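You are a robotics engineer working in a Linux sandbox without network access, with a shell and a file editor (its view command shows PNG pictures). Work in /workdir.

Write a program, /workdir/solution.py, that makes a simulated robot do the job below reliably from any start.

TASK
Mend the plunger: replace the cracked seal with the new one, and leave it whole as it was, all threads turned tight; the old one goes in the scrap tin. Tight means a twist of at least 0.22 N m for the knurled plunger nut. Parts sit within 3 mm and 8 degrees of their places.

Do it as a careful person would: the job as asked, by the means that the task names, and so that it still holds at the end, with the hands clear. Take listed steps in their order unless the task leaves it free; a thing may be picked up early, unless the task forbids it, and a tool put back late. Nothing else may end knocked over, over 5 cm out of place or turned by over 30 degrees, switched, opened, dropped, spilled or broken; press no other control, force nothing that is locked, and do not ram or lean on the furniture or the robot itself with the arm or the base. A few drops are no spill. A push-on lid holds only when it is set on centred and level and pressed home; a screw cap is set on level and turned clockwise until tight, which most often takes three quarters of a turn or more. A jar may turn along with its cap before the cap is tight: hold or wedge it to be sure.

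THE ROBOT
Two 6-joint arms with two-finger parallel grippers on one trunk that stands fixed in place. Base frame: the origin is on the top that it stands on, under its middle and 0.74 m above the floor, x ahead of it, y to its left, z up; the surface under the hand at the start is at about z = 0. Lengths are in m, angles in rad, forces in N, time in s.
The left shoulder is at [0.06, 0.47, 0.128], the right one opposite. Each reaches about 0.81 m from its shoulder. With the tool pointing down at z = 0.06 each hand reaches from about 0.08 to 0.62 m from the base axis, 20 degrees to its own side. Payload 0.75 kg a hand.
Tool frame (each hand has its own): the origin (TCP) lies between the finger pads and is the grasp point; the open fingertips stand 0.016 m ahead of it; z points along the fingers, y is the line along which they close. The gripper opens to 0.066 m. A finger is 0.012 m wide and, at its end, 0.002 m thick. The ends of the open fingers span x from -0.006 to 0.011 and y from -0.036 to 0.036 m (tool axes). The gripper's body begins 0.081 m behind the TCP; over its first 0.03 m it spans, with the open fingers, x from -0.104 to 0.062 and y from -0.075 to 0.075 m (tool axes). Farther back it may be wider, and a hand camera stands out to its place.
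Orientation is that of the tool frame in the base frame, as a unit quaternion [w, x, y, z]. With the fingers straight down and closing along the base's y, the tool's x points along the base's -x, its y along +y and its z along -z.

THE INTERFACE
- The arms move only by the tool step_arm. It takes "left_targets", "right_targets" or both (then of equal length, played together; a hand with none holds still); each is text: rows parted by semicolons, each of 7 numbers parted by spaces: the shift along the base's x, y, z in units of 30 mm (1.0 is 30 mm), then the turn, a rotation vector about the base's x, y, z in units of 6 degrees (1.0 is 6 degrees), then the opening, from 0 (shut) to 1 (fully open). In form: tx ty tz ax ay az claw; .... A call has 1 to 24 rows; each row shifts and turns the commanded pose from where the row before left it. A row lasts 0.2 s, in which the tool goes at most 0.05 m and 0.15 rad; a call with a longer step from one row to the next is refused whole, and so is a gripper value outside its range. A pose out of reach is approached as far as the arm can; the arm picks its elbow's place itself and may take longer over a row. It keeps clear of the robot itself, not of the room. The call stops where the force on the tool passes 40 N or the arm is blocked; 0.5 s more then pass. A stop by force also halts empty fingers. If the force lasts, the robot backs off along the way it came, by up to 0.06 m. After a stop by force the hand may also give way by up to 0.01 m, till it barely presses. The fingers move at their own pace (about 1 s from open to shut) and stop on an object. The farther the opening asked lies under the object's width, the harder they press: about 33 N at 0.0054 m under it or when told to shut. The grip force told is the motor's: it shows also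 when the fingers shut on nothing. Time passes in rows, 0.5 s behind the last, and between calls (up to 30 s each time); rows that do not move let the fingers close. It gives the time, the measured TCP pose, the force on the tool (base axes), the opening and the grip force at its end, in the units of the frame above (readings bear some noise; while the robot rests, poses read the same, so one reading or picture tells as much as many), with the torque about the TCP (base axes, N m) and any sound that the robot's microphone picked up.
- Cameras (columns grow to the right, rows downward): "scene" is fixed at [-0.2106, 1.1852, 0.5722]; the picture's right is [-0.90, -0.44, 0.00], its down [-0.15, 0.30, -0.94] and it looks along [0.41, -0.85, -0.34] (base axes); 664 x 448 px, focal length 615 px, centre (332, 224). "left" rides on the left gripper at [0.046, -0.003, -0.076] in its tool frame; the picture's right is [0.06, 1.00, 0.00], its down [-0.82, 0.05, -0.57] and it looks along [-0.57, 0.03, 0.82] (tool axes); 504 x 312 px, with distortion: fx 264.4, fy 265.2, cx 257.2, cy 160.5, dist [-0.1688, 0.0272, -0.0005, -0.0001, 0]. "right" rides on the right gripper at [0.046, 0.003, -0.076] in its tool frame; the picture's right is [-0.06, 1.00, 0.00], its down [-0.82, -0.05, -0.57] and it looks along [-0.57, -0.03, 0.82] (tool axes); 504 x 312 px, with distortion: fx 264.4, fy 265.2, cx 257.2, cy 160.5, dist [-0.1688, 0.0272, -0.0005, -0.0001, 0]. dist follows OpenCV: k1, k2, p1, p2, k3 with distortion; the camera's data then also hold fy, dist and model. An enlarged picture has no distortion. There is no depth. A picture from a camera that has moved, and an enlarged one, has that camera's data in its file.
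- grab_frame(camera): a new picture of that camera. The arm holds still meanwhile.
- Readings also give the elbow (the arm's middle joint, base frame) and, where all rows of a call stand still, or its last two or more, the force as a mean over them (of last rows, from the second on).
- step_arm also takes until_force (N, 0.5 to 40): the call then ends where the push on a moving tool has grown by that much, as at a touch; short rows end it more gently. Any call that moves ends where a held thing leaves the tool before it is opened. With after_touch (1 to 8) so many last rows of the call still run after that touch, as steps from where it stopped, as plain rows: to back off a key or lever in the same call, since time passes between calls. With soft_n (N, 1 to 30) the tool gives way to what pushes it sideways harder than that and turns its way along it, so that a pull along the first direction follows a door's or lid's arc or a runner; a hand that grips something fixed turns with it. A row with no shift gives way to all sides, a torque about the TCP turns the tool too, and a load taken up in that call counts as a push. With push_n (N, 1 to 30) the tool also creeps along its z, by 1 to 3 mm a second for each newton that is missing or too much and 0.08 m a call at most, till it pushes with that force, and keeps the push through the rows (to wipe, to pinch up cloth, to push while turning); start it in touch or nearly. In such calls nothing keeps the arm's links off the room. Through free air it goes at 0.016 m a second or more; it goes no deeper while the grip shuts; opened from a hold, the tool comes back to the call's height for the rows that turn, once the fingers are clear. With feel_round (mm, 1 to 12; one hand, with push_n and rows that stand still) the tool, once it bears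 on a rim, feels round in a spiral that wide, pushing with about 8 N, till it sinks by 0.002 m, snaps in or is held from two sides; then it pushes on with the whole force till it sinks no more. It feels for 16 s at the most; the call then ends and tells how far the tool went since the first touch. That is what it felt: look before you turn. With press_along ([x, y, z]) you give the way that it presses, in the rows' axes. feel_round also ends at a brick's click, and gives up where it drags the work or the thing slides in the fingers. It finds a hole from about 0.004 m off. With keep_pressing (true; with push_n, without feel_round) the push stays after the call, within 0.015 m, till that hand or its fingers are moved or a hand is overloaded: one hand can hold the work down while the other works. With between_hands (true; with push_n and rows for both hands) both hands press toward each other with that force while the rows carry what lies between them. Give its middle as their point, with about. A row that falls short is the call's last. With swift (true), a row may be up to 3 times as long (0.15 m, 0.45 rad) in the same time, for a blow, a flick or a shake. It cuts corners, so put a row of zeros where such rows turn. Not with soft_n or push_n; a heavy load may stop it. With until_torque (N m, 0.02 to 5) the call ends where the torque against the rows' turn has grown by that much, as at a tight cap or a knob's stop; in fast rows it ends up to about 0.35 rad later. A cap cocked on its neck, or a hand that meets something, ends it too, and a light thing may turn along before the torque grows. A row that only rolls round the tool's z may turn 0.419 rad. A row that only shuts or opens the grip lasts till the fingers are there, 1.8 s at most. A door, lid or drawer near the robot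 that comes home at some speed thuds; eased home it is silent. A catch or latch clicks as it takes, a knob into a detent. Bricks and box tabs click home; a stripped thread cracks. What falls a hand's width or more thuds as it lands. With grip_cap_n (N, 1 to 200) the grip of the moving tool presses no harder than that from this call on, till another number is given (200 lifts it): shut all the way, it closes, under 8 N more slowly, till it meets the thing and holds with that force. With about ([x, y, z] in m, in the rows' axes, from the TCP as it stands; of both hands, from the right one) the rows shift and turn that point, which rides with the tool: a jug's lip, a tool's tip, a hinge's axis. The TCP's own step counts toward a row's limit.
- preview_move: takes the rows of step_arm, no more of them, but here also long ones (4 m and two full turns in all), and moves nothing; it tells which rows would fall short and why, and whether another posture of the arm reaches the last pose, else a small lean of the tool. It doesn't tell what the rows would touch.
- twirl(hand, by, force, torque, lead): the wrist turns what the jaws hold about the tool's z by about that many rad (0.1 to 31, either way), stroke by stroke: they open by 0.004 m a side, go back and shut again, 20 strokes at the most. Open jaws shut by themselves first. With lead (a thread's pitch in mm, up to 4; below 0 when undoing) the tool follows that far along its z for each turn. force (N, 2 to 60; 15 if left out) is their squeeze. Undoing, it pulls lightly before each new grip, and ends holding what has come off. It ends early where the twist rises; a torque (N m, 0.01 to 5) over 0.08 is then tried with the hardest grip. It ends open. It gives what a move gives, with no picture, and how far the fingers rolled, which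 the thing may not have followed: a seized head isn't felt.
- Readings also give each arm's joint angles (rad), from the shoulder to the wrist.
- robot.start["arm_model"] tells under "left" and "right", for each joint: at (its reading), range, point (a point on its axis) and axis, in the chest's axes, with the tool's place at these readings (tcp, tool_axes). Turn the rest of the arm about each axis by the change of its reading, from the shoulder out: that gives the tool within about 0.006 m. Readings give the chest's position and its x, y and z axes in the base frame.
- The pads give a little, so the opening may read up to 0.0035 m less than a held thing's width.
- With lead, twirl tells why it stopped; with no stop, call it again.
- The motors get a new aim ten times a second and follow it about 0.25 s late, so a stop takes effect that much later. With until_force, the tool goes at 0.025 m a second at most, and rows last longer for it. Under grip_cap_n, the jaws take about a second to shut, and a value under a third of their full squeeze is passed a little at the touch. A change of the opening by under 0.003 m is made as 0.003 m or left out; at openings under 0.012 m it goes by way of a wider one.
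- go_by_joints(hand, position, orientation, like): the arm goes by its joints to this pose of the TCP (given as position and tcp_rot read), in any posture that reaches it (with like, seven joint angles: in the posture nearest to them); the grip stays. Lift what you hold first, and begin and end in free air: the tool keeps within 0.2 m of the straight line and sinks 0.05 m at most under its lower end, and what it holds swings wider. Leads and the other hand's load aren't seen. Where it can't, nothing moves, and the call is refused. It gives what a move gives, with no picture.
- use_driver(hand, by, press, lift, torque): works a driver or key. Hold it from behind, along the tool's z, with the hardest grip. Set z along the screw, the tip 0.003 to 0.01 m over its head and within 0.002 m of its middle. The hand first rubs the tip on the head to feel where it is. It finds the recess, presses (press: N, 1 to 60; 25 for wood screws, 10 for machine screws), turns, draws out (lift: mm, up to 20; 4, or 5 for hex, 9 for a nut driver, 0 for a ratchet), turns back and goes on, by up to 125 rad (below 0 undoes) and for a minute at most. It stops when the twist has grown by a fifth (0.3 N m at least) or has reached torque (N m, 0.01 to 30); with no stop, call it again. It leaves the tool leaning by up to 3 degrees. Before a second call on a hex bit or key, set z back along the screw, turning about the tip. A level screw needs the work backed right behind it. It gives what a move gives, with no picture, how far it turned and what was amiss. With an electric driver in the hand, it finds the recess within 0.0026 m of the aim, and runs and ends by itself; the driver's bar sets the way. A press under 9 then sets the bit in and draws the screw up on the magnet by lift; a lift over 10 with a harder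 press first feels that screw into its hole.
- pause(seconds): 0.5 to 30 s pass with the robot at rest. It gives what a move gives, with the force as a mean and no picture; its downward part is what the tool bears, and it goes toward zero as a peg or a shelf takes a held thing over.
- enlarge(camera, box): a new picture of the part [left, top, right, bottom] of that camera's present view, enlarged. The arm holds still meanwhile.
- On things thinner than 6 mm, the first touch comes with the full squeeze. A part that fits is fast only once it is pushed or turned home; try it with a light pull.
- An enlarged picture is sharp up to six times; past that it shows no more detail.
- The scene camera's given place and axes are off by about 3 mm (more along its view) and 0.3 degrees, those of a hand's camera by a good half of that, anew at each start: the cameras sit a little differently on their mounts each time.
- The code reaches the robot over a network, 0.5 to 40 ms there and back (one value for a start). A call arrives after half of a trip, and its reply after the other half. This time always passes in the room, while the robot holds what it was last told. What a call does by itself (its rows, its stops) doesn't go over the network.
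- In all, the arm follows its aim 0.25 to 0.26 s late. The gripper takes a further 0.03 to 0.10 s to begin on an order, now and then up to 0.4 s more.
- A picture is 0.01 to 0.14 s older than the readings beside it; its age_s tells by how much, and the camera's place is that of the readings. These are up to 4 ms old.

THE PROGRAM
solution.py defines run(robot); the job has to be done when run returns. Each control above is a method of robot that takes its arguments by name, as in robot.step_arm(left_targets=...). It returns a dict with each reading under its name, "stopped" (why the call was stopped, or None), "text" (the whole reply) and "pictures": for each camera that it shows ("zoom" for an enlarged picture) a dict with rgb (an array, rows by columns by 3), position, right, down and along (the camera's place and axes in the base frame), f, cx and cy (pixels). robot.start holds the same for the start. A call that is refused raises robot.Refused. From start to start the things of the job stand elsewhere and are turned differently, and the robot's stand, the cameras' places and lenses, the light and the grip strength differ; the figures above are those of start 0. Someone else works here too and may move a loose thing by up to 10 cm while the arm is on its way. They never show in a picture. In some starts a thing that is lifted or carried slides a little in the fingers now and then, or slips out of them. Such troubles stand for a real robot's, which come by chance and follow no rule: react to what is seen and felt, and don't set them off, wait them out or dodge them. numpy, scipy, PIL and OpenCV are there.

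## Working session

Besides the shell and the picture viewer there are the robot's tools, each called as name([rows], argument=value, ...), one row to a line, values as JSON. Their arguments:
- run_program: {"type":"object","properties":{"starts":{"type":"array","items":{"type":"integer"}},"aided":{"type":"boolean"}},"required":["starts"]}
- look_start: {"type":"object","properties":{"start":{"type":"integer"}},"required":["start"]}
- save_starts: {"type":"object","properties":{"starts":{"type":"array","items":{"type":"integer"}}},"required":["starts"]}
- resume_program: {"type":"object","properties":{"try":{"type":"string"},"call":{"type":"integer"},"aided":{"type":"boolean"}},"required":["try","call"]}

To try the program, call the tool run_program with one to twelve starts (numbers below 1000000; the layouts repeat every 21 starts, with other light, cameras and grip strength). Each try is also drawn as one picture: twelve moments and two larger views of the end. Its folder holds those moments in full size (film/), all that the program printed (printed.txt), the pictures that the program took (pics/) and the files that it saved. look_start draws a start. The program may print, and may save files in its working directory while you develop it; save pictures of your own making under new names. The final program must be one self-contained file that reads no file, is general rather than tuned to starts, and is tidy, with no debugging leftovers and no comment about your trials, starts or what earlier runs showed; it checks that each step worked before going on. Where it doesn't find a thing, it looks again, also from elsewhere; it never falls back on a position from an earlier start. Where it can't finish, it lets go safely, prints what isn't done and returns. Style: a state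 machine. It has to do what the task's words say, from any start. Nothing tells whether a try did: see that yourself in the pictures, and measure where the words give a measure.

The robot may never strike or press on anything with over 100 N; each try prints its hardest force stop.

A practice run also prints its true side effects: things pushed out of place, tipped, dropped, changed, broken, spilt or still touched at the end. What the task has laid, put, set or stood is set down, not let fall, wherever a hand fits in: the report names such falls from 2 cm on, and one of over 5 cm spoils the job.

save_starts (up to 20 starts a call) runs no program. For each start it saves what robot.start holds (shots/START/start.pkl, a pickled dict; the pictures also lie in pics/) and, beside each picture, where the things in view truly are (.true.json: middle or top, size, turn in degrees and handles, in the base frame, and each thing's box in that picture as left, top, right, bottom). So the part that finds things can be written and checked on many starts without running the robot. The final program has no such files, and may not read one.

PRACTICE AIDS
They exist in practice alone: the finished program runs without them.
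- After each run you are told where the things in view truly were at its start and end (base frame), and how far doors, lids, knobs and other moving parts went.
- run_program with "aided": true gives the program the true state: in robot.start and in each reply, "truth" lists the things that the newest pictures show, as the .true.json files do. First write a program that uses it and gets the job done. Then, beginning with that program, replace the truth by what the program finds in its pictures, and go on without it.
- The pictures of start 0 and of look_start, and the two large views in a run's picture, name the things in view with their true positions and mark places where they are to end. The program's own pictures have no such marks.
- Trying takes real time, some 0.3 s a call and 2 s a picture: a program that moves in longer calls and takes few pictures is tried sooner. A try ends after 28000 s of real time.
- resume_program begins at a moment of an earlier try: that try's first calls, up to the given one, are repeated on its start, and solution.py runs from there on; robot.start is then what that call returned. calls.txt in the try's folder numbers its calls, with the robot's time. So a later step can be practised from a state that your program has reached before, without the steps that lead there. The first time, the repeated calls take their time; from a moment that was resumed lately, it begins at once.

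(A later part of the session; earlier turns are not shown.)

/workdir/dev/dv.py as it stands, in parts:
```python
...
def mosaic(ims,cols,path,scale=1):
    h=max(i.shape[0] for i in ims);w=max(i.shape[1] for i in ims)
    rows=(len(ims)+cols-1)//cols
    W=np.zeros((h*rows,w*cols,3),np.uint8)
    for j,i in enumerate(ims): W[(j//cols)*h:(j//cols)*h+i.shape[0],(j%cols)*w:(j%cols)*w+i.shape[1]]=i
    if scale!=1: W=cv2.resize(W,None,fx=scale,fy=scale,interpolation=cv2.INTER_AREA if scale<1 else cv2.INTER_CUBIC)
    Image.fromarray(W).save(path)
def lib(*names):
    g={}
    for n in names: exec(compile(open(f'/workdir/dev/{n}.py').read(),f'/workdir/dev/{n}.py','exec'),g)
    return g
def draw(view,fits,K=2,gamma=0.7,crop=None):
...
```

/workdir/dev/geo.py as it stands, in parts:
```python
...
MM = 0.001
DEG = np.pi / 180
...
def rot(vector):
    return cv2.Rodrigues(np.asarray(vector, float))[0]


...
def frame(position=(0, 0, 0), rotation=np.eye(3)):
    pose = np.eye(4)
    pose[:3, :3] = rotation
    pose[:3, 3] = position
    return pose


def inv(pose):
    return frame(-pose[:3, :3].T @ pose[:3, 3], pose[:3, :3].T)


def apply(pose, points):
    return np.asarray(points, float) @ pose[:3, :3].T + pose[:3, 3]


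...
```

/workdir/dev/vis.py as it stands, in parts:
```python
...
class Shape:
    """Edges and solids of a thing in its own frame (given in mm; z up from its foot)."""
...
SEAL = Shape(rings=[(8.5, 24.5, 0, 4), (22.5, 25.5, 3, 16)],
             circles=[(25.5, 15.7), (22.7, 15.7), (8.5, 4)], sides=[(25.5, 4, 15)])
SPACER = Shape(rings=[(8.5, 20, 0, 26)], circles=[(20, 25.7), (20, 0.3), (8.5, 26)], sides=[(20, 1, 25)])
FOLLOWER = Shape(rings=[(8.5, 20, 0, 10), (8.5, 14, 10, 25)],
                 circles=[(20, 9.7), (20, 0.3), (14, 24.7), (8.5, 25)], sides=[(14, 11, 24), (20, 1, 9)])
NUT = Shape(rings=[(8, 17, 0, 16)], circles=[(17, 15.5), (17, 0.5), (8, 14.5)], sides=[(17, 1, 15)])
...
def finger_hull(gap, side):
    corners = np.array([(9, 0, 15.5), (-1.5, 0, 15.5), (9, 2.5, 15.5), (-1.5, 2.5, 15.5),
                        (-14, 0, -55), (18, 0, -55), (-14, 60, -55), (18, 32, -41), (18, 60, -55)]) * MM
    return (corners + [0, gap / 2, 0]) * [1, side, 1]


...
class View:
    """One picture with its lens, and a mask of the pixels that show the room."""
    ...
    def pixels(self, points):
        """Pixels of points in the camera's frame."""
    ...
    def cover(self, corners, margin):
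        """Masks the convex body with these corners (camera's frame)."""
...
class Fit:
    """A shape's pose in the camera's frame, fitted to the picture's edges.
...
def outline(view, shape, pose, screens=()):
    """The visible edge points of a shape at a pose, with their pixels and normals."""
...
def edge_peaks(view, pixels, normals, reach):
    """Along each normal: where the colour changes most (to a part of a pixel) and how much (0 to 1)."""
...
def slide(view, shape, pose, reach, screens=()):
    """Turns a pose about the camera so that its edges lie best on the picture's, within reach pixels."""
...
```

View /tmp/a1.png

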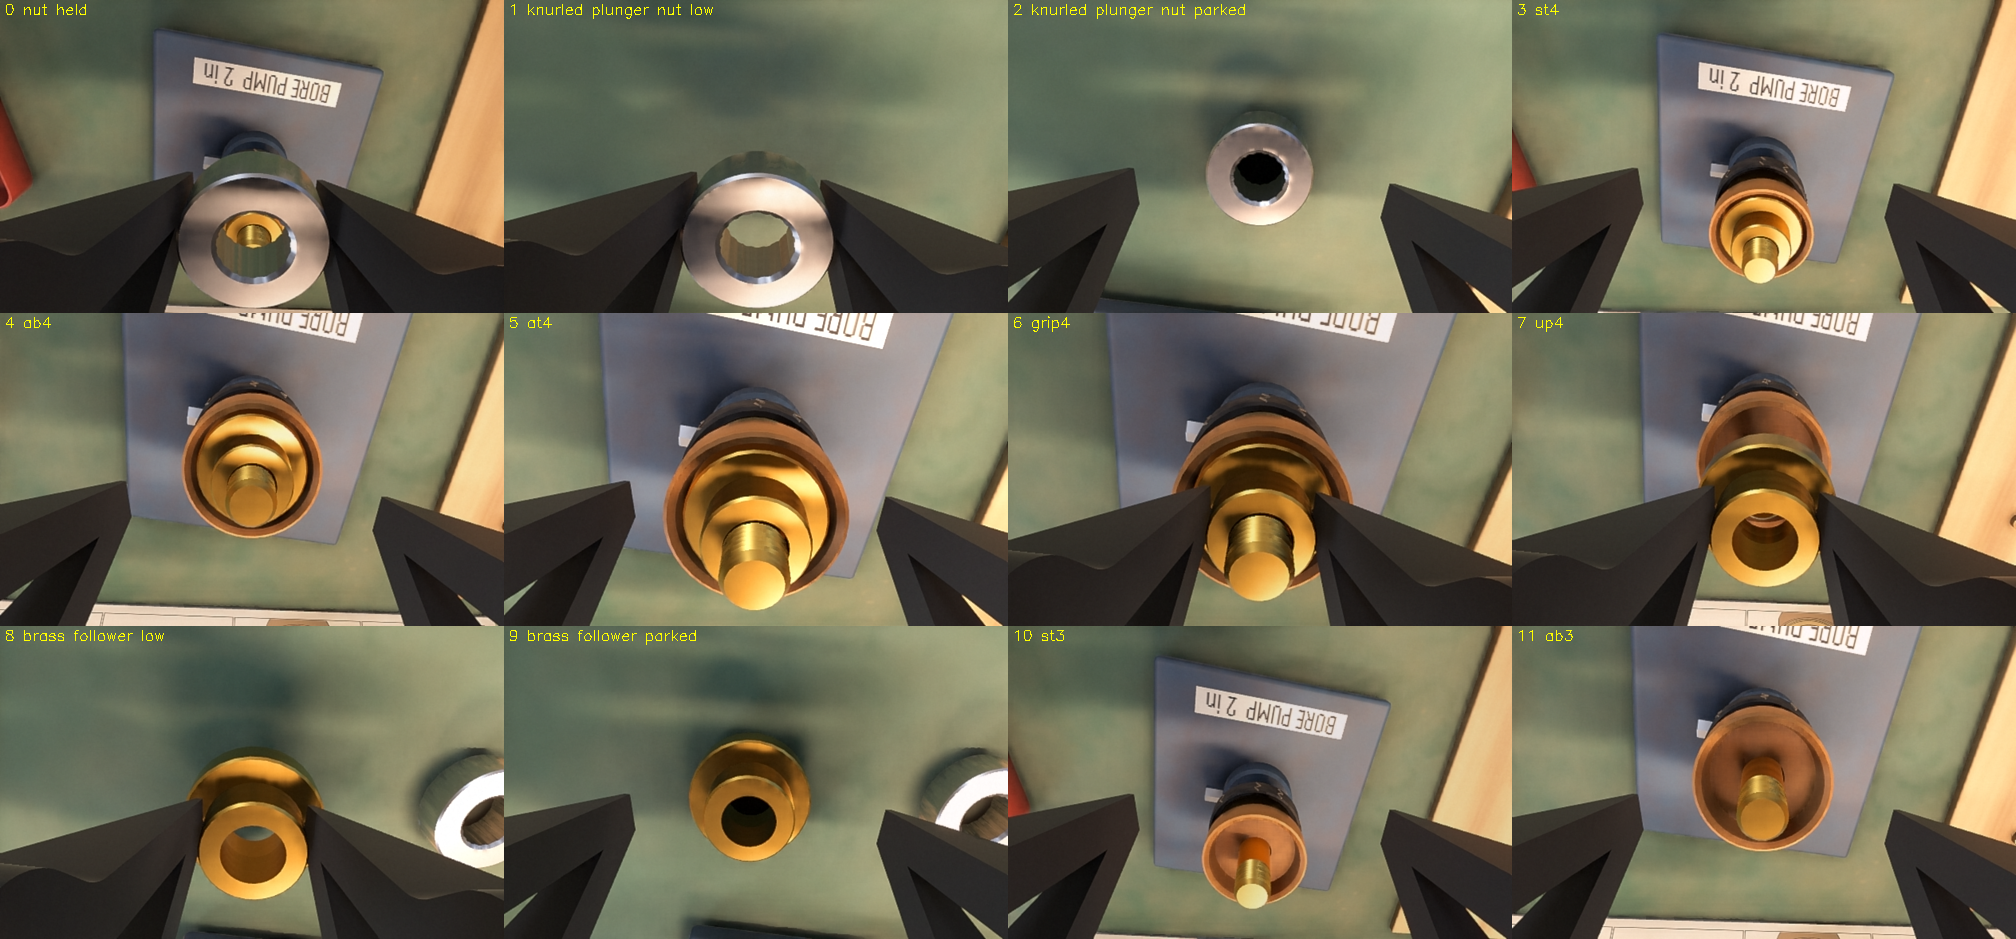

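View /tmp/a2.png

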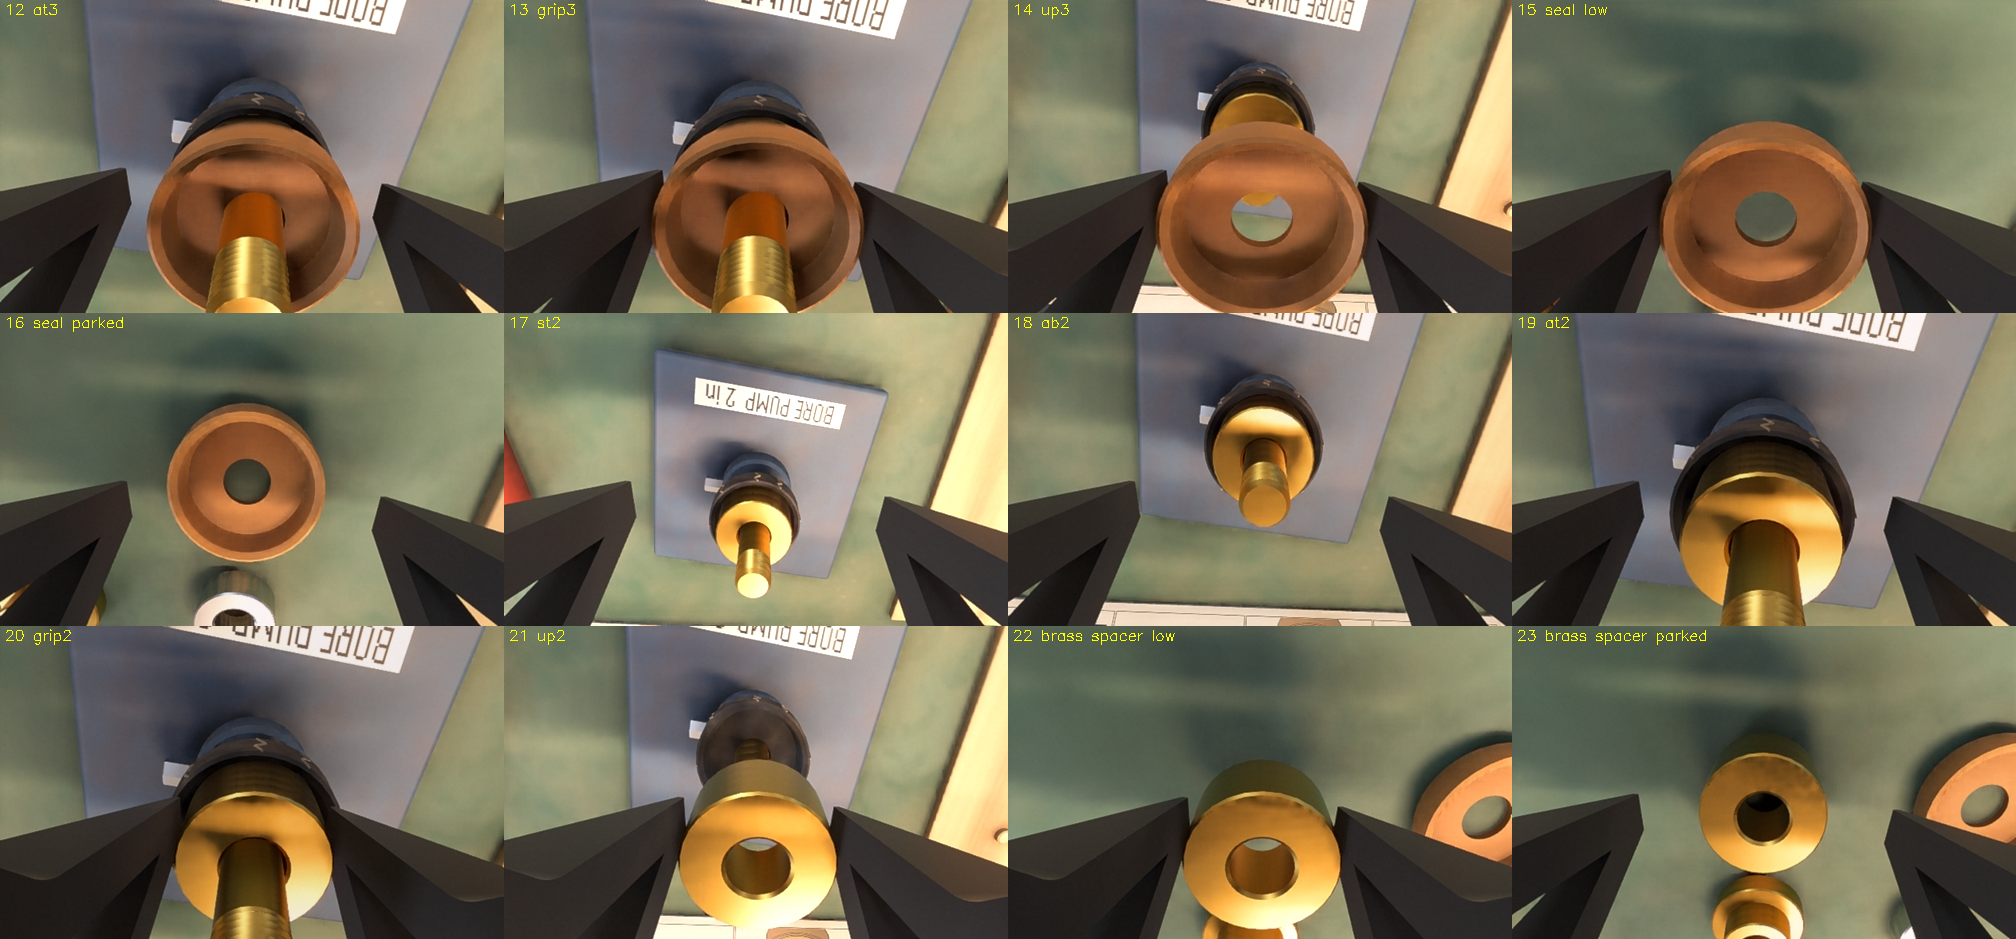

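View /tmp/a.png

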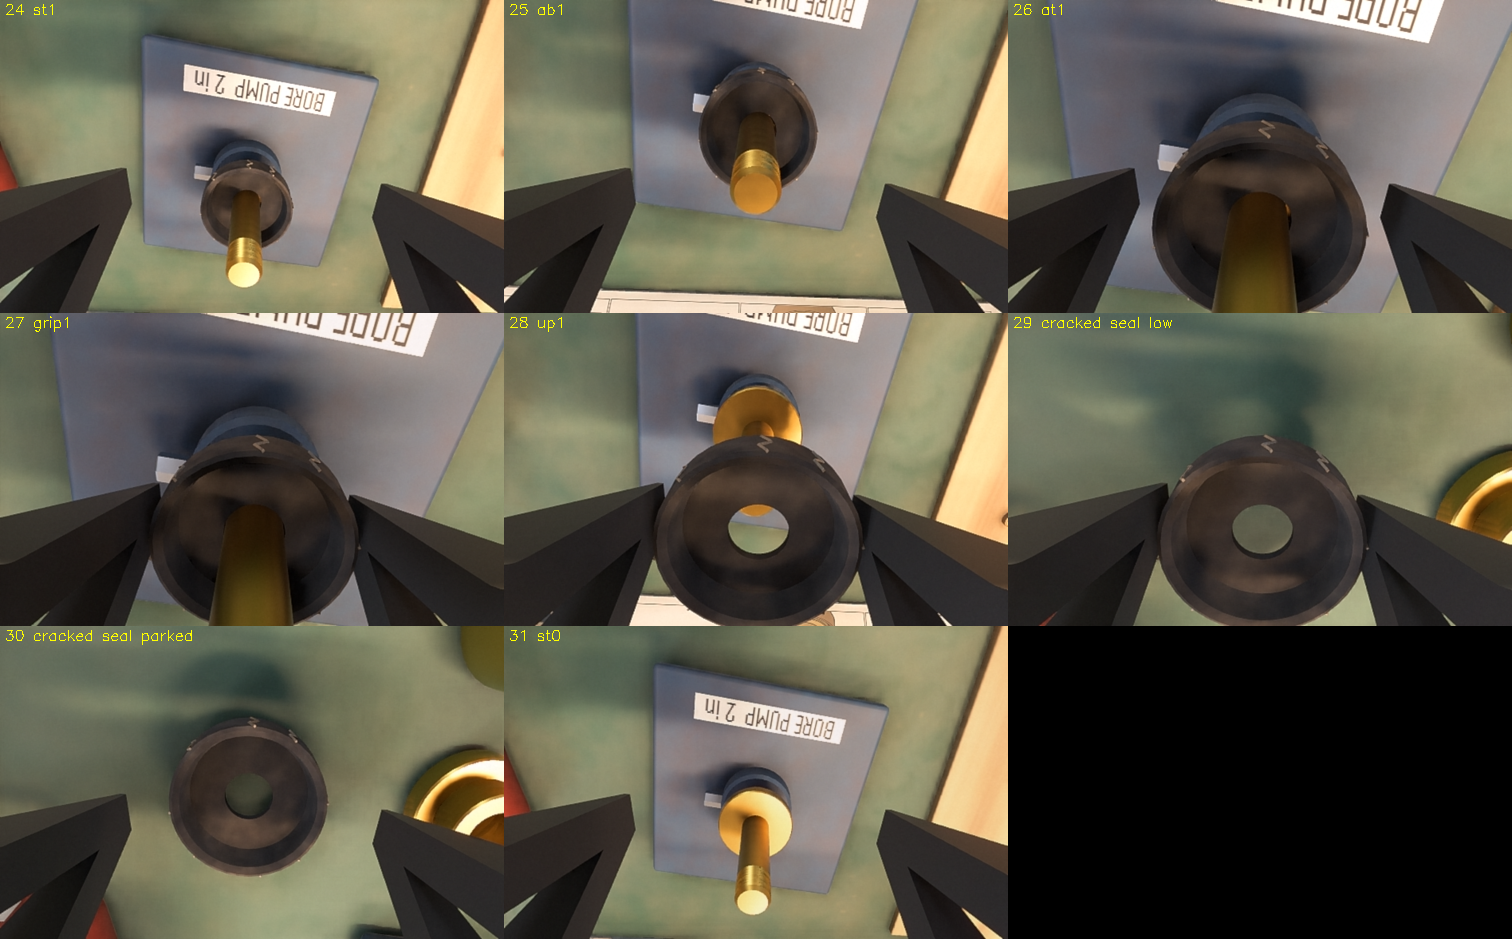

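```bash
cd /workdir; cat > /tmp/ref.py <<'EOF'
import sys; sys.path.insert(0,'/workdir/dev')
from dv import *
g=lib('geo','vis'); globals().update(g)
L=pickle.load(open('/workdir/runs/009_start12/log.pkl','rb'))
def view(l):
    v=View(l['pic'])
    for sd in (-1,1): v.cover(apply(l['mount'],finger_hull(l['gap'],sd)),2*v.focal[0]/264)
    return v
def held(l,shape,depth):
    v=view(l); P=l['mount']@frame([.003,0,depth],np.diag([-1,1,-1.]))
    P=slide(v,shape,P,12)
    f=Fit(v,shape,P,[.003,.003,.003,.06,.06,1e-4],8,pivot=(0,0,.01))
    f=Fit(v,shape,f.pose,[.003,.003,.003,.06,.06,1e-4],4,pivot=(0,0,.01))
    return v,f,inv(l['mount'])@f.pose
if __name__=='__main__':
  ims=[]
  for name,shape,depth,idx in [('nut',NUT,.0155,[0,1]),('fol',FOLLOWER,.030,[7,8]),('seal',SEAL,.0175,[14,15]),('sp',SPACER,.031,[21,22]),('cr',SEAL,.018,[28,29])]:
    for i in idx:
        v,f,H=held(L[i],shape,depth)
        print(name,i,H[:3,3]*1000,H[:2,2]/DEG,round(f.support,2),f.count,f.doubt[:5]*[1000,1000,1000,57,57])
        ims.append(draw(v,[f],2,crop=(120,80,390,312)))
  mosaic(ims,4,'/tmp/a.png')
EOF
python3 /tmp/ref.py; python3 - <<'EOF'
import pickle
L=pickle.load(open('/workdir/runs/009_start12/log.pkl','rb'))
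for t in L[30]['truth']+L[31]['truth']+L[23]['truth']+L[2]['truth']: print({k:v for k,v in t.items() if k!='box'})
EOF
```

```text
nut 0 [ 1.43  0.37 19.83] [ 0.93 -1.12] 0.46 82 [0.31 0.18 0.59 1.61 0.97]
nut 1 [ 1.81 -0.07 19.59] [-0.22  0.63] 0.43 79 [0.69 0.21 1.07 1.8  1.81]
fol 7 [-1.21  0.45 30.91] [-1.07 -0.7 ] 0.95 114 [0.16 0.11 0.36 0.53 0.49]
fol 8 [-1.29  0.41 30.88] [-0.7  -0.63] 0.95 114 [0.16 0.11 0.35 0.53 0.49]
seal 14 [-4.36  0.32 19.4 ] [11.09  0.57] 0.65 136 [0.14 0.1  0.34 1.02 0.93]
seal 15 [-4.15  0.38 19.44] [10.7  -0.11] 0.67 136 [0.15 0.1  0.35 0.97 0.93]
sp 21 [ 7.38 -5.37 29.9 ] [-3.52  0.39] 0.28 121 [0.25 0.17 0.52 0.7  0.59]
sp 22 [-4.81  0.46 30.2 ] [0.85 0.18] 0.87 111 [0.16 0.1  0.3  0.48 0.39]
cr 28 [-5.17  0.64 20.61] [12.19 -0.89] 0.55 131 [0.16 0.11 0.47 1.12 1.2 ]
cr 29 [-4.7   0.56 20.22] [7.09 0.51] 0.57 137 [0.16 0.1  0.4  0.95 0.87]
{'name': 'plunger stand', 'centre': [0.378, 0.128, 0.065], 'size': [0.14, 0.14, 0.129], 'yaw': -96.0, 'tilt': 0, 'foot_top_z': [0.0, 0.129]}
{'name': 'seal', 'centre': [0.367, 0.441, 0.017], 'size': [0.051, 0.051, 0.016], 'yaw': -112.0, 'tilt': 0, 'foot_top_z': [0.009, 0.025]}
{'name': 'brass spacer', 'centre': [0.185, 0.088, 0.013], 'size': [0.04, 0.04, 0.026], 'yaw': -98.0, 'tilt': 0, 'foot_top_z': [0.0, 0.026]}
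{'name': 'seal', 'centre': [0.185, 0.169, 0.008], 'size': [0.051, 0.051, 0.016], 'yaw': -93.0, 'tilt': 0, 'foot_top_z': [0.0, 0.016]}
{'name': 'brass follower', 'centre': [0.243, 0.088, 0.013], 'size': [0.04, 0.04, 0.025], 'yaw': -28.0, 'tilt': 0, 'foot_top_z': [0.0, 0.025]}
{'name': 'knurled plunger nut', 'centre': [0.242, 0.167, 0.008], 'size': [0.034, 0.034, 0.016], 'yaw': 14.0, 'tilt': 0, 'foot_top_z': [0.0, 0.016]}
{'name': 'cracked seal', 'centre': [0.243, 0.012, 0.008], 'size': [0.051, 0.051, 0.016], 'yaw': -96.0, 'tilt': 0, 'foot_top_z': [0.0, 0.016]}
{'name': 'scrap tin', 'top': [0.353, -0.104, 0.004], 'size': [0.124, 0.124], 'yaw': -84.0}
{'name': 'scrap tin', 'centre': [0.353, -0.104, 0.018], 'size': [0.13, 0.13, 0.035], 'yaw': -84.0, 'tilt': 0, 'foot_top_z': [0.0, 0.035]}
{'name': 'brown shorts', 'centre': [0.311, -0.482, 0.032], 'corners': [[0.175, -0.379, 0.061], [0.231, -0.603, 0.029], [0.454, -0.542, 0.003], [0.442, -0.431, 0.009]], 'top_z': 0.103, 'own_corners': [[0.268, -0.443, 0.001], [0.288, -0.55, 0.001], [0.316, -0.561, 0.023], [0.225, -0.45, 0.001]], 'lies_open': 0.21, 'neck': [0.325, -0.562, 0.051]}
{'name': 'plunger leaflet', 'centre': [0.617, 0.125, 0.133], 'size': [0.42, 0.193, 0.265], 'yaw': -89.0, 'tilt': 0, 'foot_top_z': [0.0, 0.265]}
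{'name': 'plunger parts board', 'centre': [0.333, 0.39, 0.008], 'size': [0.27, 0.33, 0.015], 'yaw': -90.0, 'tilt': 0, 'foot_top_z': [0.0, 0.015]}
{'name': 'plunger stand', 'centre': [0.378, 0.128, 0.065], 'size': [0.14, 0.14, 0.129], 'yaw': -96.0, 'tilt': 0, 'foot_top_z': [0.0, 0.129]}
{'name': 'seal', 'centre': [0.367, 0.441, 0.017], 'size': [0.051, 0.051, 0.016], 'yaw': -112.0, 'tilt': 0, 'foot_top_z': [0.009, 0.025]}
{'name': 'brass spacer', 'centre': [0.185, 0.088, 0.013], 'size': [0.04, 0.04, 0.026], 'yaw': -98.0, 'tilt': 0, 'foot_top_z': [0.0, 0.026]}
{'name': 'seal', 'centre': [0.185, 0.169, 0.008], 'size': [0.051, 0.051, 0.016], 'yaw': -93.0, 'tilt': 0, 'foot_top_z': [0.0, 0.016]}
{'name': 'brass follower', 'centre': [0.243, 0.088, 0.013], 'size': [0.04, 0.04, 0.025], 'yaw': -28.0, 'tilt': 0, 'foot_top_z': [0.0, 0.025]}
{'name': 'knurled plunger nut', 'centre': [0.242, 0.167, 0.008], 'size': [0.034, 0.034, 0.016], 'yaw': 14.0, 'tilt': 0, 'foot_top_z': [0.0, 0.016]}
{'name': 'cracked seal', 'centre': [0.243, 0.012, 0.008], 'size': [0.051, 0.051, 0.016], 'yaw': -96.0, 'tilt': 0, 'foot_top_z': [0.0, 0.016]}
{'name': 'scrap tin', 'top': [0.353, -0.104, 0.004], 'size': [0.124, 0.124], 'yaw': -84.0}
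{'name': 'scrap tin', 'centre': [0.353, -0.104, 0.018], 'size': [0.13, 0.13, 0.035], 'yaw': -84.0, 'tilt': 0, 'foot_top_z': [0.0, 0.035]}
{'name': 'plunger leaflet', 'centre': [0.617, 0.125, 0.133], 'size': [0.42, 0.193, 0.265], 'yaw': -89.0, 'tilt': 0, 'foot_top_z': [0.0, 0.265]}
{'name': 'plunger parts board', 'centre': [0.333, 0.39, 0.008], 'size': [0.27, 0.33, 0.015], 'yaw': -90.0, 'tilt': 0, 'foot_top_z': [0.0, 0.015]}
{'name': 'brown shorts', 'centre': [0.311, -0.482, 0.032], 'corners': [[0.175, -0.379, 0.061], [0.231, -0.603, 0.029], [0.454, -0.542, 0.003], [0.442, -0.431, 0.009]], 'top_z': 0.103, 'own_corners': [[0.268, -0.443, 0.001], [0.288, -0.55, 0.001], [0.316, -0.561, 0.023], [0.225, -0.45, 0.001]], 'lies_open': 0.21, 'neck': [0.325, -0.562, 0.051]}
{'name': 'plunger stand', 'centre': [0.378, 0.128, 0.065], 'size': [0.14, 0.14, 0.129], 'yaw': -96.0, 'tilt': 0, 'foot_top_z': [0.0, 0.129]}
{'name': 'seal', 'centre': [0.367, 0.441, 0.017], 'size': [0.051, 0.051, 0.016], 'yaw': -112.0, 'tilt': 0, 'foot_top_z': [0.009, 0.025]}
{'name': 'brass spacer', 'centre': [0.185, 0.088, 0.013], 'size': [0.04, 0.04, 0.026], 'yaw': -98.0, 'tilt': 0, 'foot_top_z': [0.0, 0.026]}
{'name': 'seal', 'centre': [0.185, 0.169, 0.008], 'size': [0.051, 0.051, 0.016], 'yaw': -93.0, 'tilt': 0, 'foot_top_z': [0.0, 0.016]}
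{'name': 'brass follower', 'centre': [0.243, 0.088, 0.013], 'size': [0.04, 0.04, 0.025], 'yaw': -28.0, 'tilt': 0, 'foot_top_z': [0.0, 0.025]}
{'name': 'knurled plunger nut', 'centre': [0.242, 0.167, 0.008], 'size': [0.034, 0.034, 0.016], 'yaw': 14.0, 'tilt': 0, 'foot_top_z': [0.0, 0.016]}
{'name': 'cracked seal', 'centre': [0.378, 0.129, 0.064], 'size': [0.051, 0.051, 0.016], 'yaw': -96.0, 'tilt': 0, 'foot_top_z': [0.056, 0.072]}
{'name': 'scrap tin', 'top': [0.353, -0.104, 0.004], 'size': [0.124, 0.124], 'yaw': -84.0}
{'name': 'scrap tin', 'centre': [0.353, -0.104, 0.018], 'size': [0.13, 0.13, 0.035], 'yaw': -84.0, 'tilt': 0, 'foot_top_z': [0.0, 0.035]}
{'name': 'plunger parts board', 'centre': [0.333, 0.39, 0.008], 'size': [0.27, 0.33, 0.015], 'yaw': -90.0, 'tilt': 0, 'foot_top_z': [0.0, 0.015]}
{'name': 'brown shorts', 'centre': [0.311, -0.482, 0.032], 'corners': [[0.175, -0.379, 0.061], [0.231, -0.603, 0.029], [0.454, -0.542, 0.003], [0.442, -0.431, 0.009]], 'top_z': 0.103, 'own_corners': [[0.268, -0.443, 0.001], [0.288, -0.55, 0.001], [0.316, -0.561, 0.023], [0.225, -0.45, 0.001]], 'lies_open': 0.21, 'neck': [0.325, -0.562, 0.051]}
{'name': 'plunger leaflet', 'centre': [0.617, 0.125, 0.133], 'size': [0.42, 0.193, 0.265], 'yaw': -89.0, 'tilt': 0, 'foot_top_z': [0.0, 0.265]}
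{'name': 'plunger stand', 'centre': [0.378, 0.128, 0.065], 'size': [0.14, 0.14, 0.129], 'yaw': -96.0, 'tilt': 0, 'foot_top_z': [0.0, 0.129]}
{'name': 'seal', 'centre': [0.367, 0.441, 0.017], 'size': [0.051, 0.051, 0.016], 'yaw': -112.0, 'tilt': 0, 'foot_top_z': [0.009, 0.025]}
{'name': 'brass spacer', 'centre': [0.378, 0.128, 0.073], 'size': [0.04, 0.04, 0.026], 'yaw': -96.0, 'tilt': 0, 'foot_top_z': [0.06, 0.086]}
{'name': 'seal', 'centre': [0.378, 0.129, 0.094], 'size': [0.051, 0.051, 0.016], 'yaw': -93.0, 'tilt': 0, 'foot_top_z': [0.086, 0.102]}
{'name': 'brass follower', 'centre': [0.377, 0.129, 0.103], 'size': [0.04, 0.04, 0.025], 'yaw': -28.0, 'tilt': 0, 'foot_top_z': [0.09, 0.115]}
{'name': 'knurled plunger nut', 'centre': [0.242, 0.167, 0.008], 'size': [0.034, 0.034, 0.016], 'yaw': 14.0, 'tilt': 0, 'foot_top_z': [0.0, 0.016]}
{'name': 'cracked seal', 'centre': [0.378, 0.128, 0.064], 'size': [0.051, 0.051, 0.016], 'yaw': -96.0, 'tilt': 0, 'foot_top_z': [0.056, 0.072]}
{'name': 'scrap tin', 'top': [0.353, -0.104, 0.004], 'size': [0.124, 0.124], 'yaw': -84.0}
{'name': 'plunger parts board', 'centre': [0.333, 0.39, 0.008], 'size': [0.27, 0.33, 0.015], 'yaw': -90.0, 'tilt': 0, 'foot_top_z': [0.0, 0.015]}
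{'name': 'scrap tin', 'centre': [0.353, -0.104, 0.018], 'size': [0.13, 0.13, 0.035], 'yaw': -84.0, 'tilt': 0, 'foot_top_z': [0.0, 0.035]}
{'name': 'brown shorts', 'centre': [0.311, -0.482, 0.032], 'corners': [[0.175, -0.379, 0.061], [0.231, -0.603, 0.029], [0.454, -0.542, 0.003], [0.442, -0.431, 0.009]], 'top_z': 0.103, 'own_corners': [[0.268, -0.443, 0.001], [0.288, -0.55, 0.001], [0.316, -0.561, 0.023], [0.225, -0.45, 0.001]], 'lies_open': 0.21, 'neck': [0.325, -0.562, 0.051]}
{'name': 'plunger leaflet', 'centre': [0.617, 0.125, 0.133], 'size': [0.42, 0.193, 0.265], 'yaw': -89.0, 'tilt': 0, 'foot_top_z': [0.0, 0.265]}
```

View /tmp/a.png

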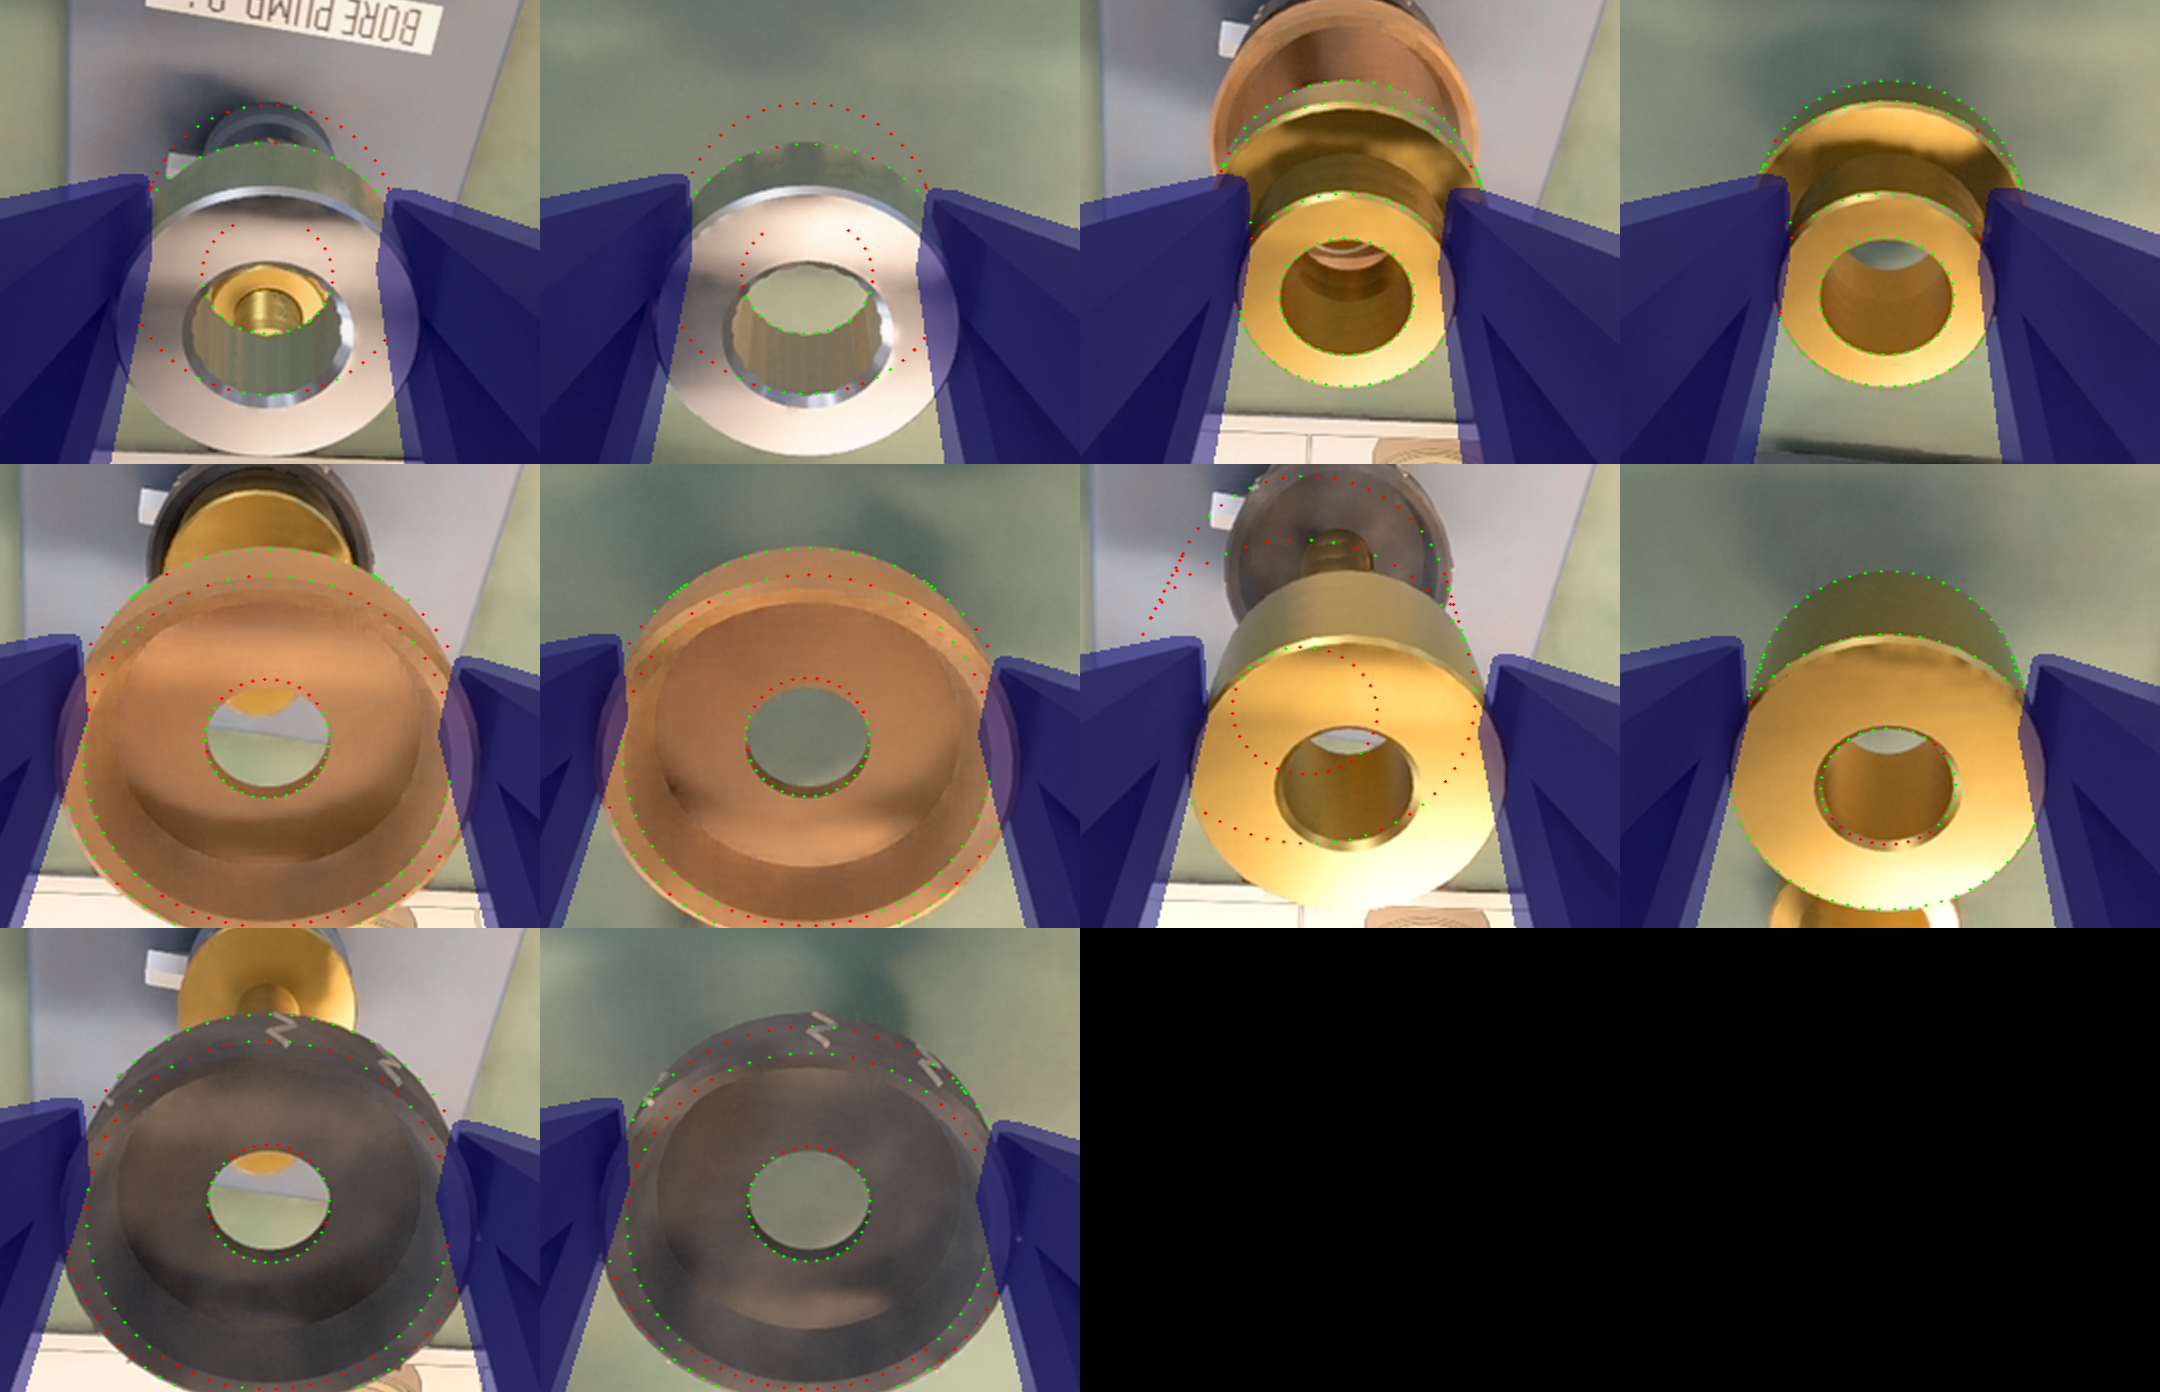

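```bash
cd /workdir; cat > /tmp/ref2.py <<'EOF'
import sys; sys.path.insert(0,'/tmp')
from ref import *
ims=[]
for i in [15,16,12,29,30,26]:
    v=view(L[i]); im=(255*(v.rgb/255.)**(0.5 if i>25 else 1)).astype(np.uint8)[70:312,120:390]
    ims.append(cv2.resize(im,None,fx=2.5,fy=2.5,interpolation=cv2.INTER_CUBIC))
mosaic(ims,3,'/tmp/a.png')
EOF
python3 /tmp/ref2.py
```

```text
(no output)
```

View /tmp/a.png

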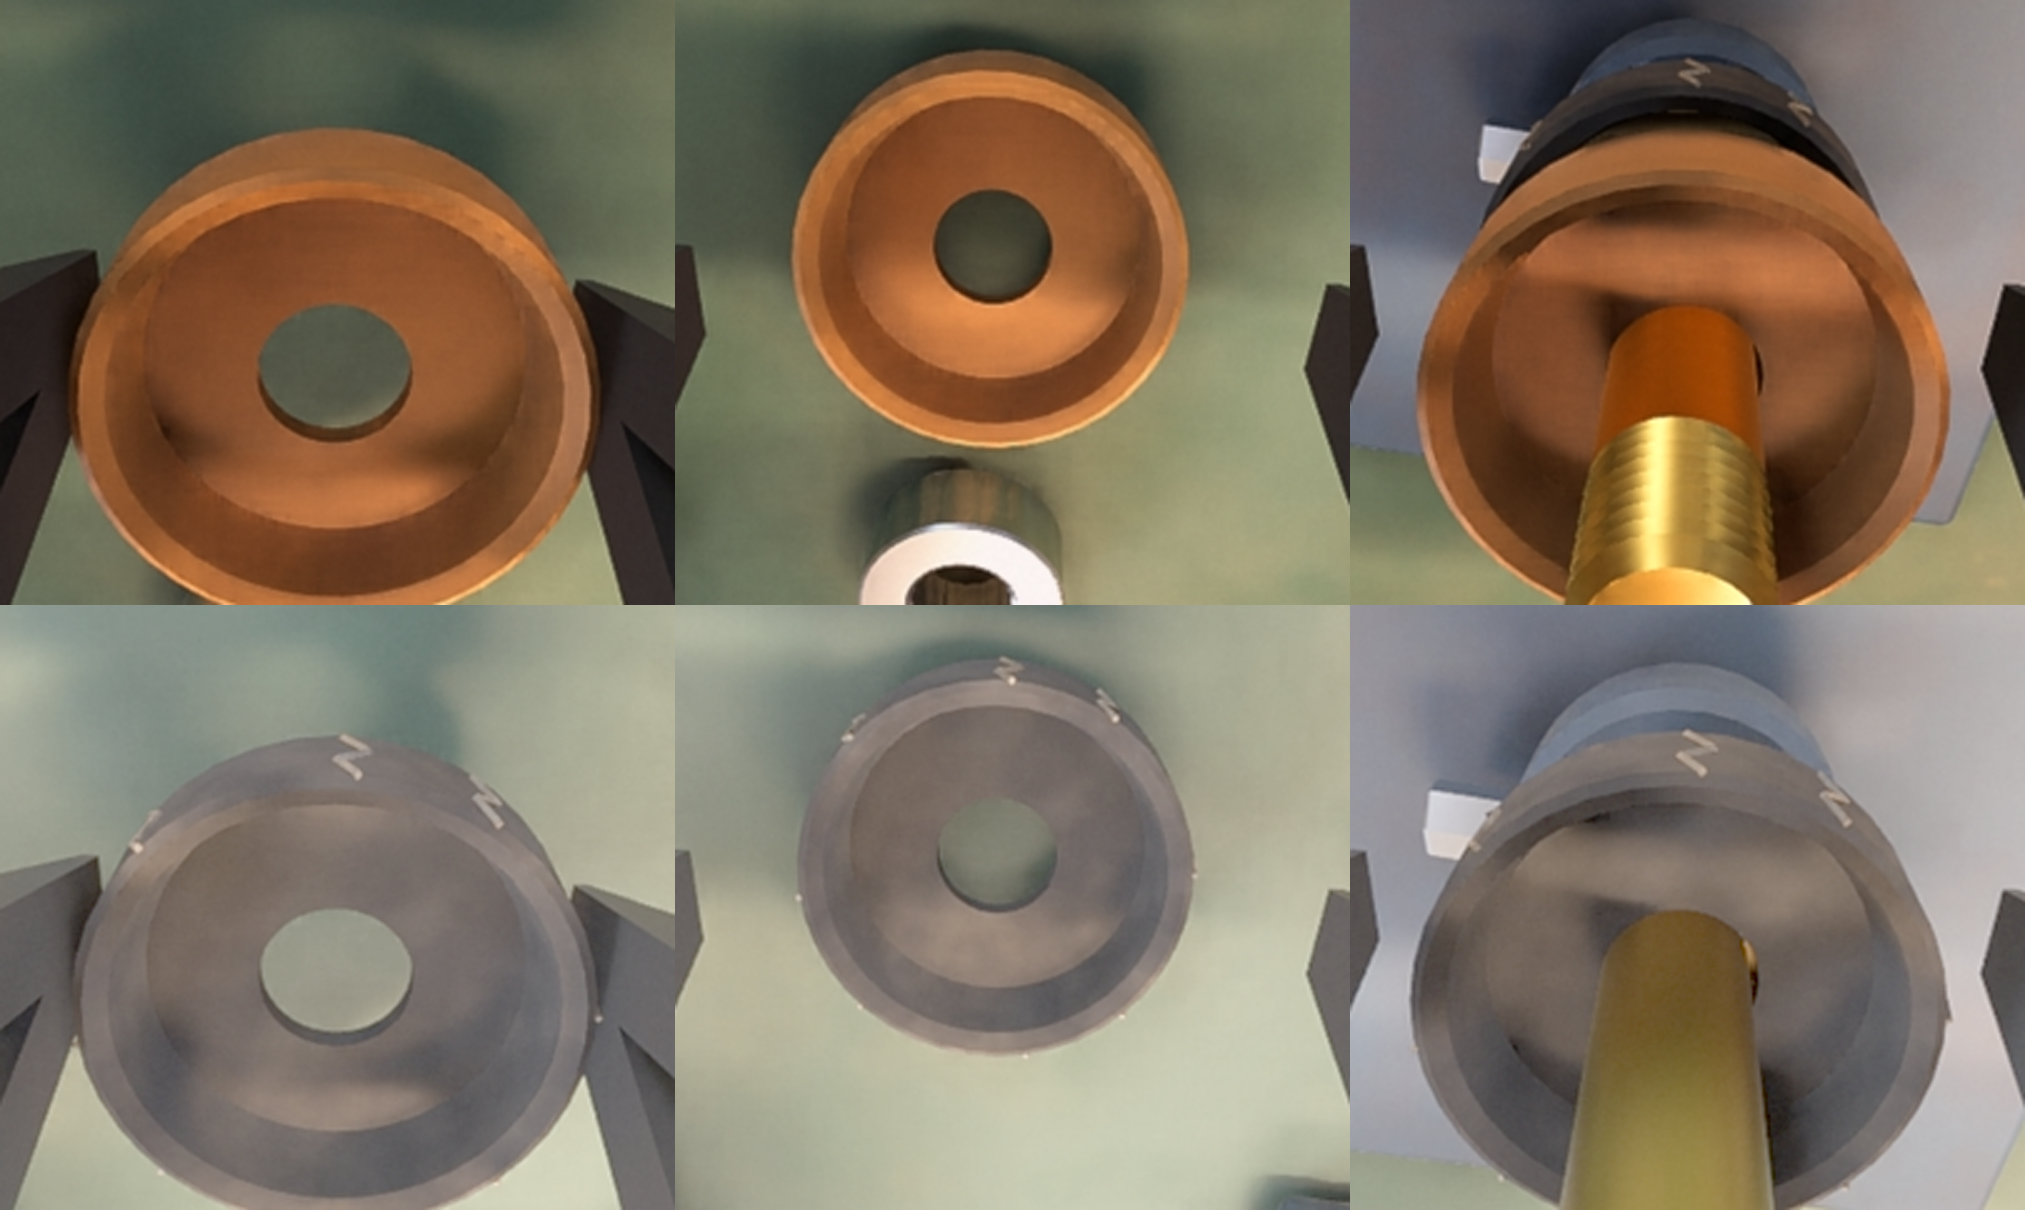

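```bash
cd /workdir; cat > /tmp/ref3.py <<'EOF'
import sys; sys.path.insert(0,'/tmp')
from ref import *
from scipy.optimize import least_squares
def guess(l,pos,held):
    T=frame(l['pose'][:3,3]+l['dp'],l['E']@l['pose'][:3,:3])
    if held: pos=apply(T,pos)
    return l['mount']@inv(T)@frame(pos)
def joint(rings,circles,fixed,items,iters=6,tilt=0.006,draw_=True):
    C=np.array(circles,float); V=[view(L[i]) for i,_,_ in items]
    P=[guess(L[i],np.array(p),h) for i,p,h in items]
    for v in V: pass
    sh=Shape(rings,C)
    P0=list(P)
    P=[Fit(v,sh,p if it[2] else slide(v,sh,p,14),[.002,.002,.002,tilt,tilt,1e-5],6).pose for v,p,it in zip(V,P,items)]
    for it in range(iters):
        sh=Shape(rings,C); obs=[]; fits=[]
        for v,p in zip(V,P):
            pts,pix,nrm,num=outline(v,sh,p)
            w=[3,2.5,2,1.5,1.5,1.2,1,1][it]
            off,st=edge_peaks(v,pix,nrm,w*2)
            lk=st*np.exp(-.5*(off/w)**2); b=lk.argmax(1); r=np.arange(len(b))
            obs.append((np.arctan2(pts[:,1],pts[:,0]),num,pix+nrm*off[r,b][:,None],nrm,np.sqrt(lk[r,b])))
        def res(x):
            Cx=x[:C.size].reshape(-1,2); out=[((Cx-C0)/S).ravel()]
            for k,(v,p,(a,num,q,nrm,w)) in enumerate(zip(V,P,obs)):
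                d=x[C.size+5*k:][:5]; T=p@frame(d[:3]*MM,rot([d[3]*.01,d[4]*.01,0]))
                X=np.c_[Cx[num,0]*np.cos(a),Cx[num,0]*np.sin(a),Cx[num,1]]*MM
                out.append(((v.pixels(apply(T,X))-q)*nrm).sum(1)*w/0.5)
                out.append((P0[k][:3,:3].T@T[:3,2])[:2]/tilt*3)
            return np.concatenate(out)
        C0=np.array(circles,float); S=np.full(C.shape,1.0)
        for f in fixed: S[f]=0.005
        x=least_squares(res,np.r_[C.ravel(),np.zeros(5*len(V))],loss='soft_l1',max_nfev=25).x
        C=x[:C.size].reshape(-1,2)
        P=[p@frame(d[:3]*MM,rot([d[3]*.01,d[4]*.01,0])) for p,d in zip(P,x[C.size:].reshape(-1,5))]
    print(C.round(2).tolist())
    sh=Shape(rings,C); ims=[]
    for v,p,(i,_,h) in zip(V,P,items):
        f=Fit(v,sh,p,[.003,.003,.003,.1,.1,1e-5],3,pivot=(0,0,.01)); l=L[i]
        T=frame(l['pose'][:3,3]+l['dp'],l['E']@l['pose'][:3,:3]); H=inv(l['mount'])@f.pose; W=T@H
        print(i,(H if h else W)[:3,3]*1000,W[:2,2]/DEG,round(f.support,2),f.count,[round(f.found[f.marks[3]==k].mean(),1) if (f.marks[3]==k).any() else None for k in range(len(C))])
        ims.append(draw(v,[f],2,crop=(120,80,390,312)))
    return ims
if __name__=='__main__':
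    ims=joint([(8.5,25,0,4),(22,25.3,3,14)],[(25.5,13.5),(24.7,16),(22.3,14),(21.5,4),(8.5,4),(8.5,0),(25.5,1.5)],[(0,0),(4,1)],
      [(15,(-.004,0,.0175),1),(14,(-.004,0,.0175),1),(16,(.185,.169,0),0),(29,(-.004,0,.0175),1),(30,(.243,.012,0),0)])
    ims+=joint([(8.5,20,0,26)],[(20,25.2),(19.2,26),(20,.8),(9.2,26),(8.5,25.3),(8.5,.7)],[(0,0),(1,1)],[(21,(-.0048,0,.030),1),(22,(-.0048,0,.030),1),(23,(.185,.088,0),0)])
    mosaic(ims,4,'/tmp/a.png')
EOF
python3 /tmp/ref3.py 2>&1 | sed 's/np.float64//g'
```

```text
[[25.5, 15.32], [25.5, 15.33], [22.36, 14.03], [21.5, 4.0], [8.29, 4.0], [7.87, 2.31], [25.45, 3.28]]
15 [-2.56  0.32 16.38] [-0.09  0.89] 0.79 256 [(0.8), (0.8), (0.9), (0.0), (1.0), (1.0), (1.0)]
14 [-2.68  0.37 16.65] [ 0.29 -0.1 ] 0.75 261 [(0.8), (0.8), (0.9), (0.0), (0.9), (1.0), (1.0)]
16 [183.88 168.57   1.15] [ 0.3  -0.32] 0.85 323 [(1.0), (1.0), (1.0), (0.1), (1.0), (0.7), (1.0)]
29 [-3.05  0.54 17.61] [ 0.17 -0.99] 0.74 262 [(0.8), (0.8), (0.8), (0.0), (1.0), (1.0), (0.9)]
30 [242.47  11.03   0.01] [0.95 0.04] 0.88 323 [(1.0), (1.0), (0.9), (0.4), (1.0), (0.8), (1.0)]
[[20.0, 25.03], [19.5, 26.0], [19.98, 0.18], [9.1, 26.1], [8.28, 24.64], [7.91, 1.89]]
21 [-4.46  0.43 29.31] [ 0.41 -0.46] 0.9 170 [(0.8), (0.9), (1.0), (0.9), (0.8), (1.0)]
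22 [-4.56  0.41 29.41] [-0.55  0.4 ] 0.96 171 [(1.0), (0.9), (1.0), (1.0), (0.9), (1.0)]
23 [184.26  88.09   1.17] [0.22 0.05] 0.89 212 [(1.0), (0.8), (0.8), (0.8), (1.0), (1.0)]
```

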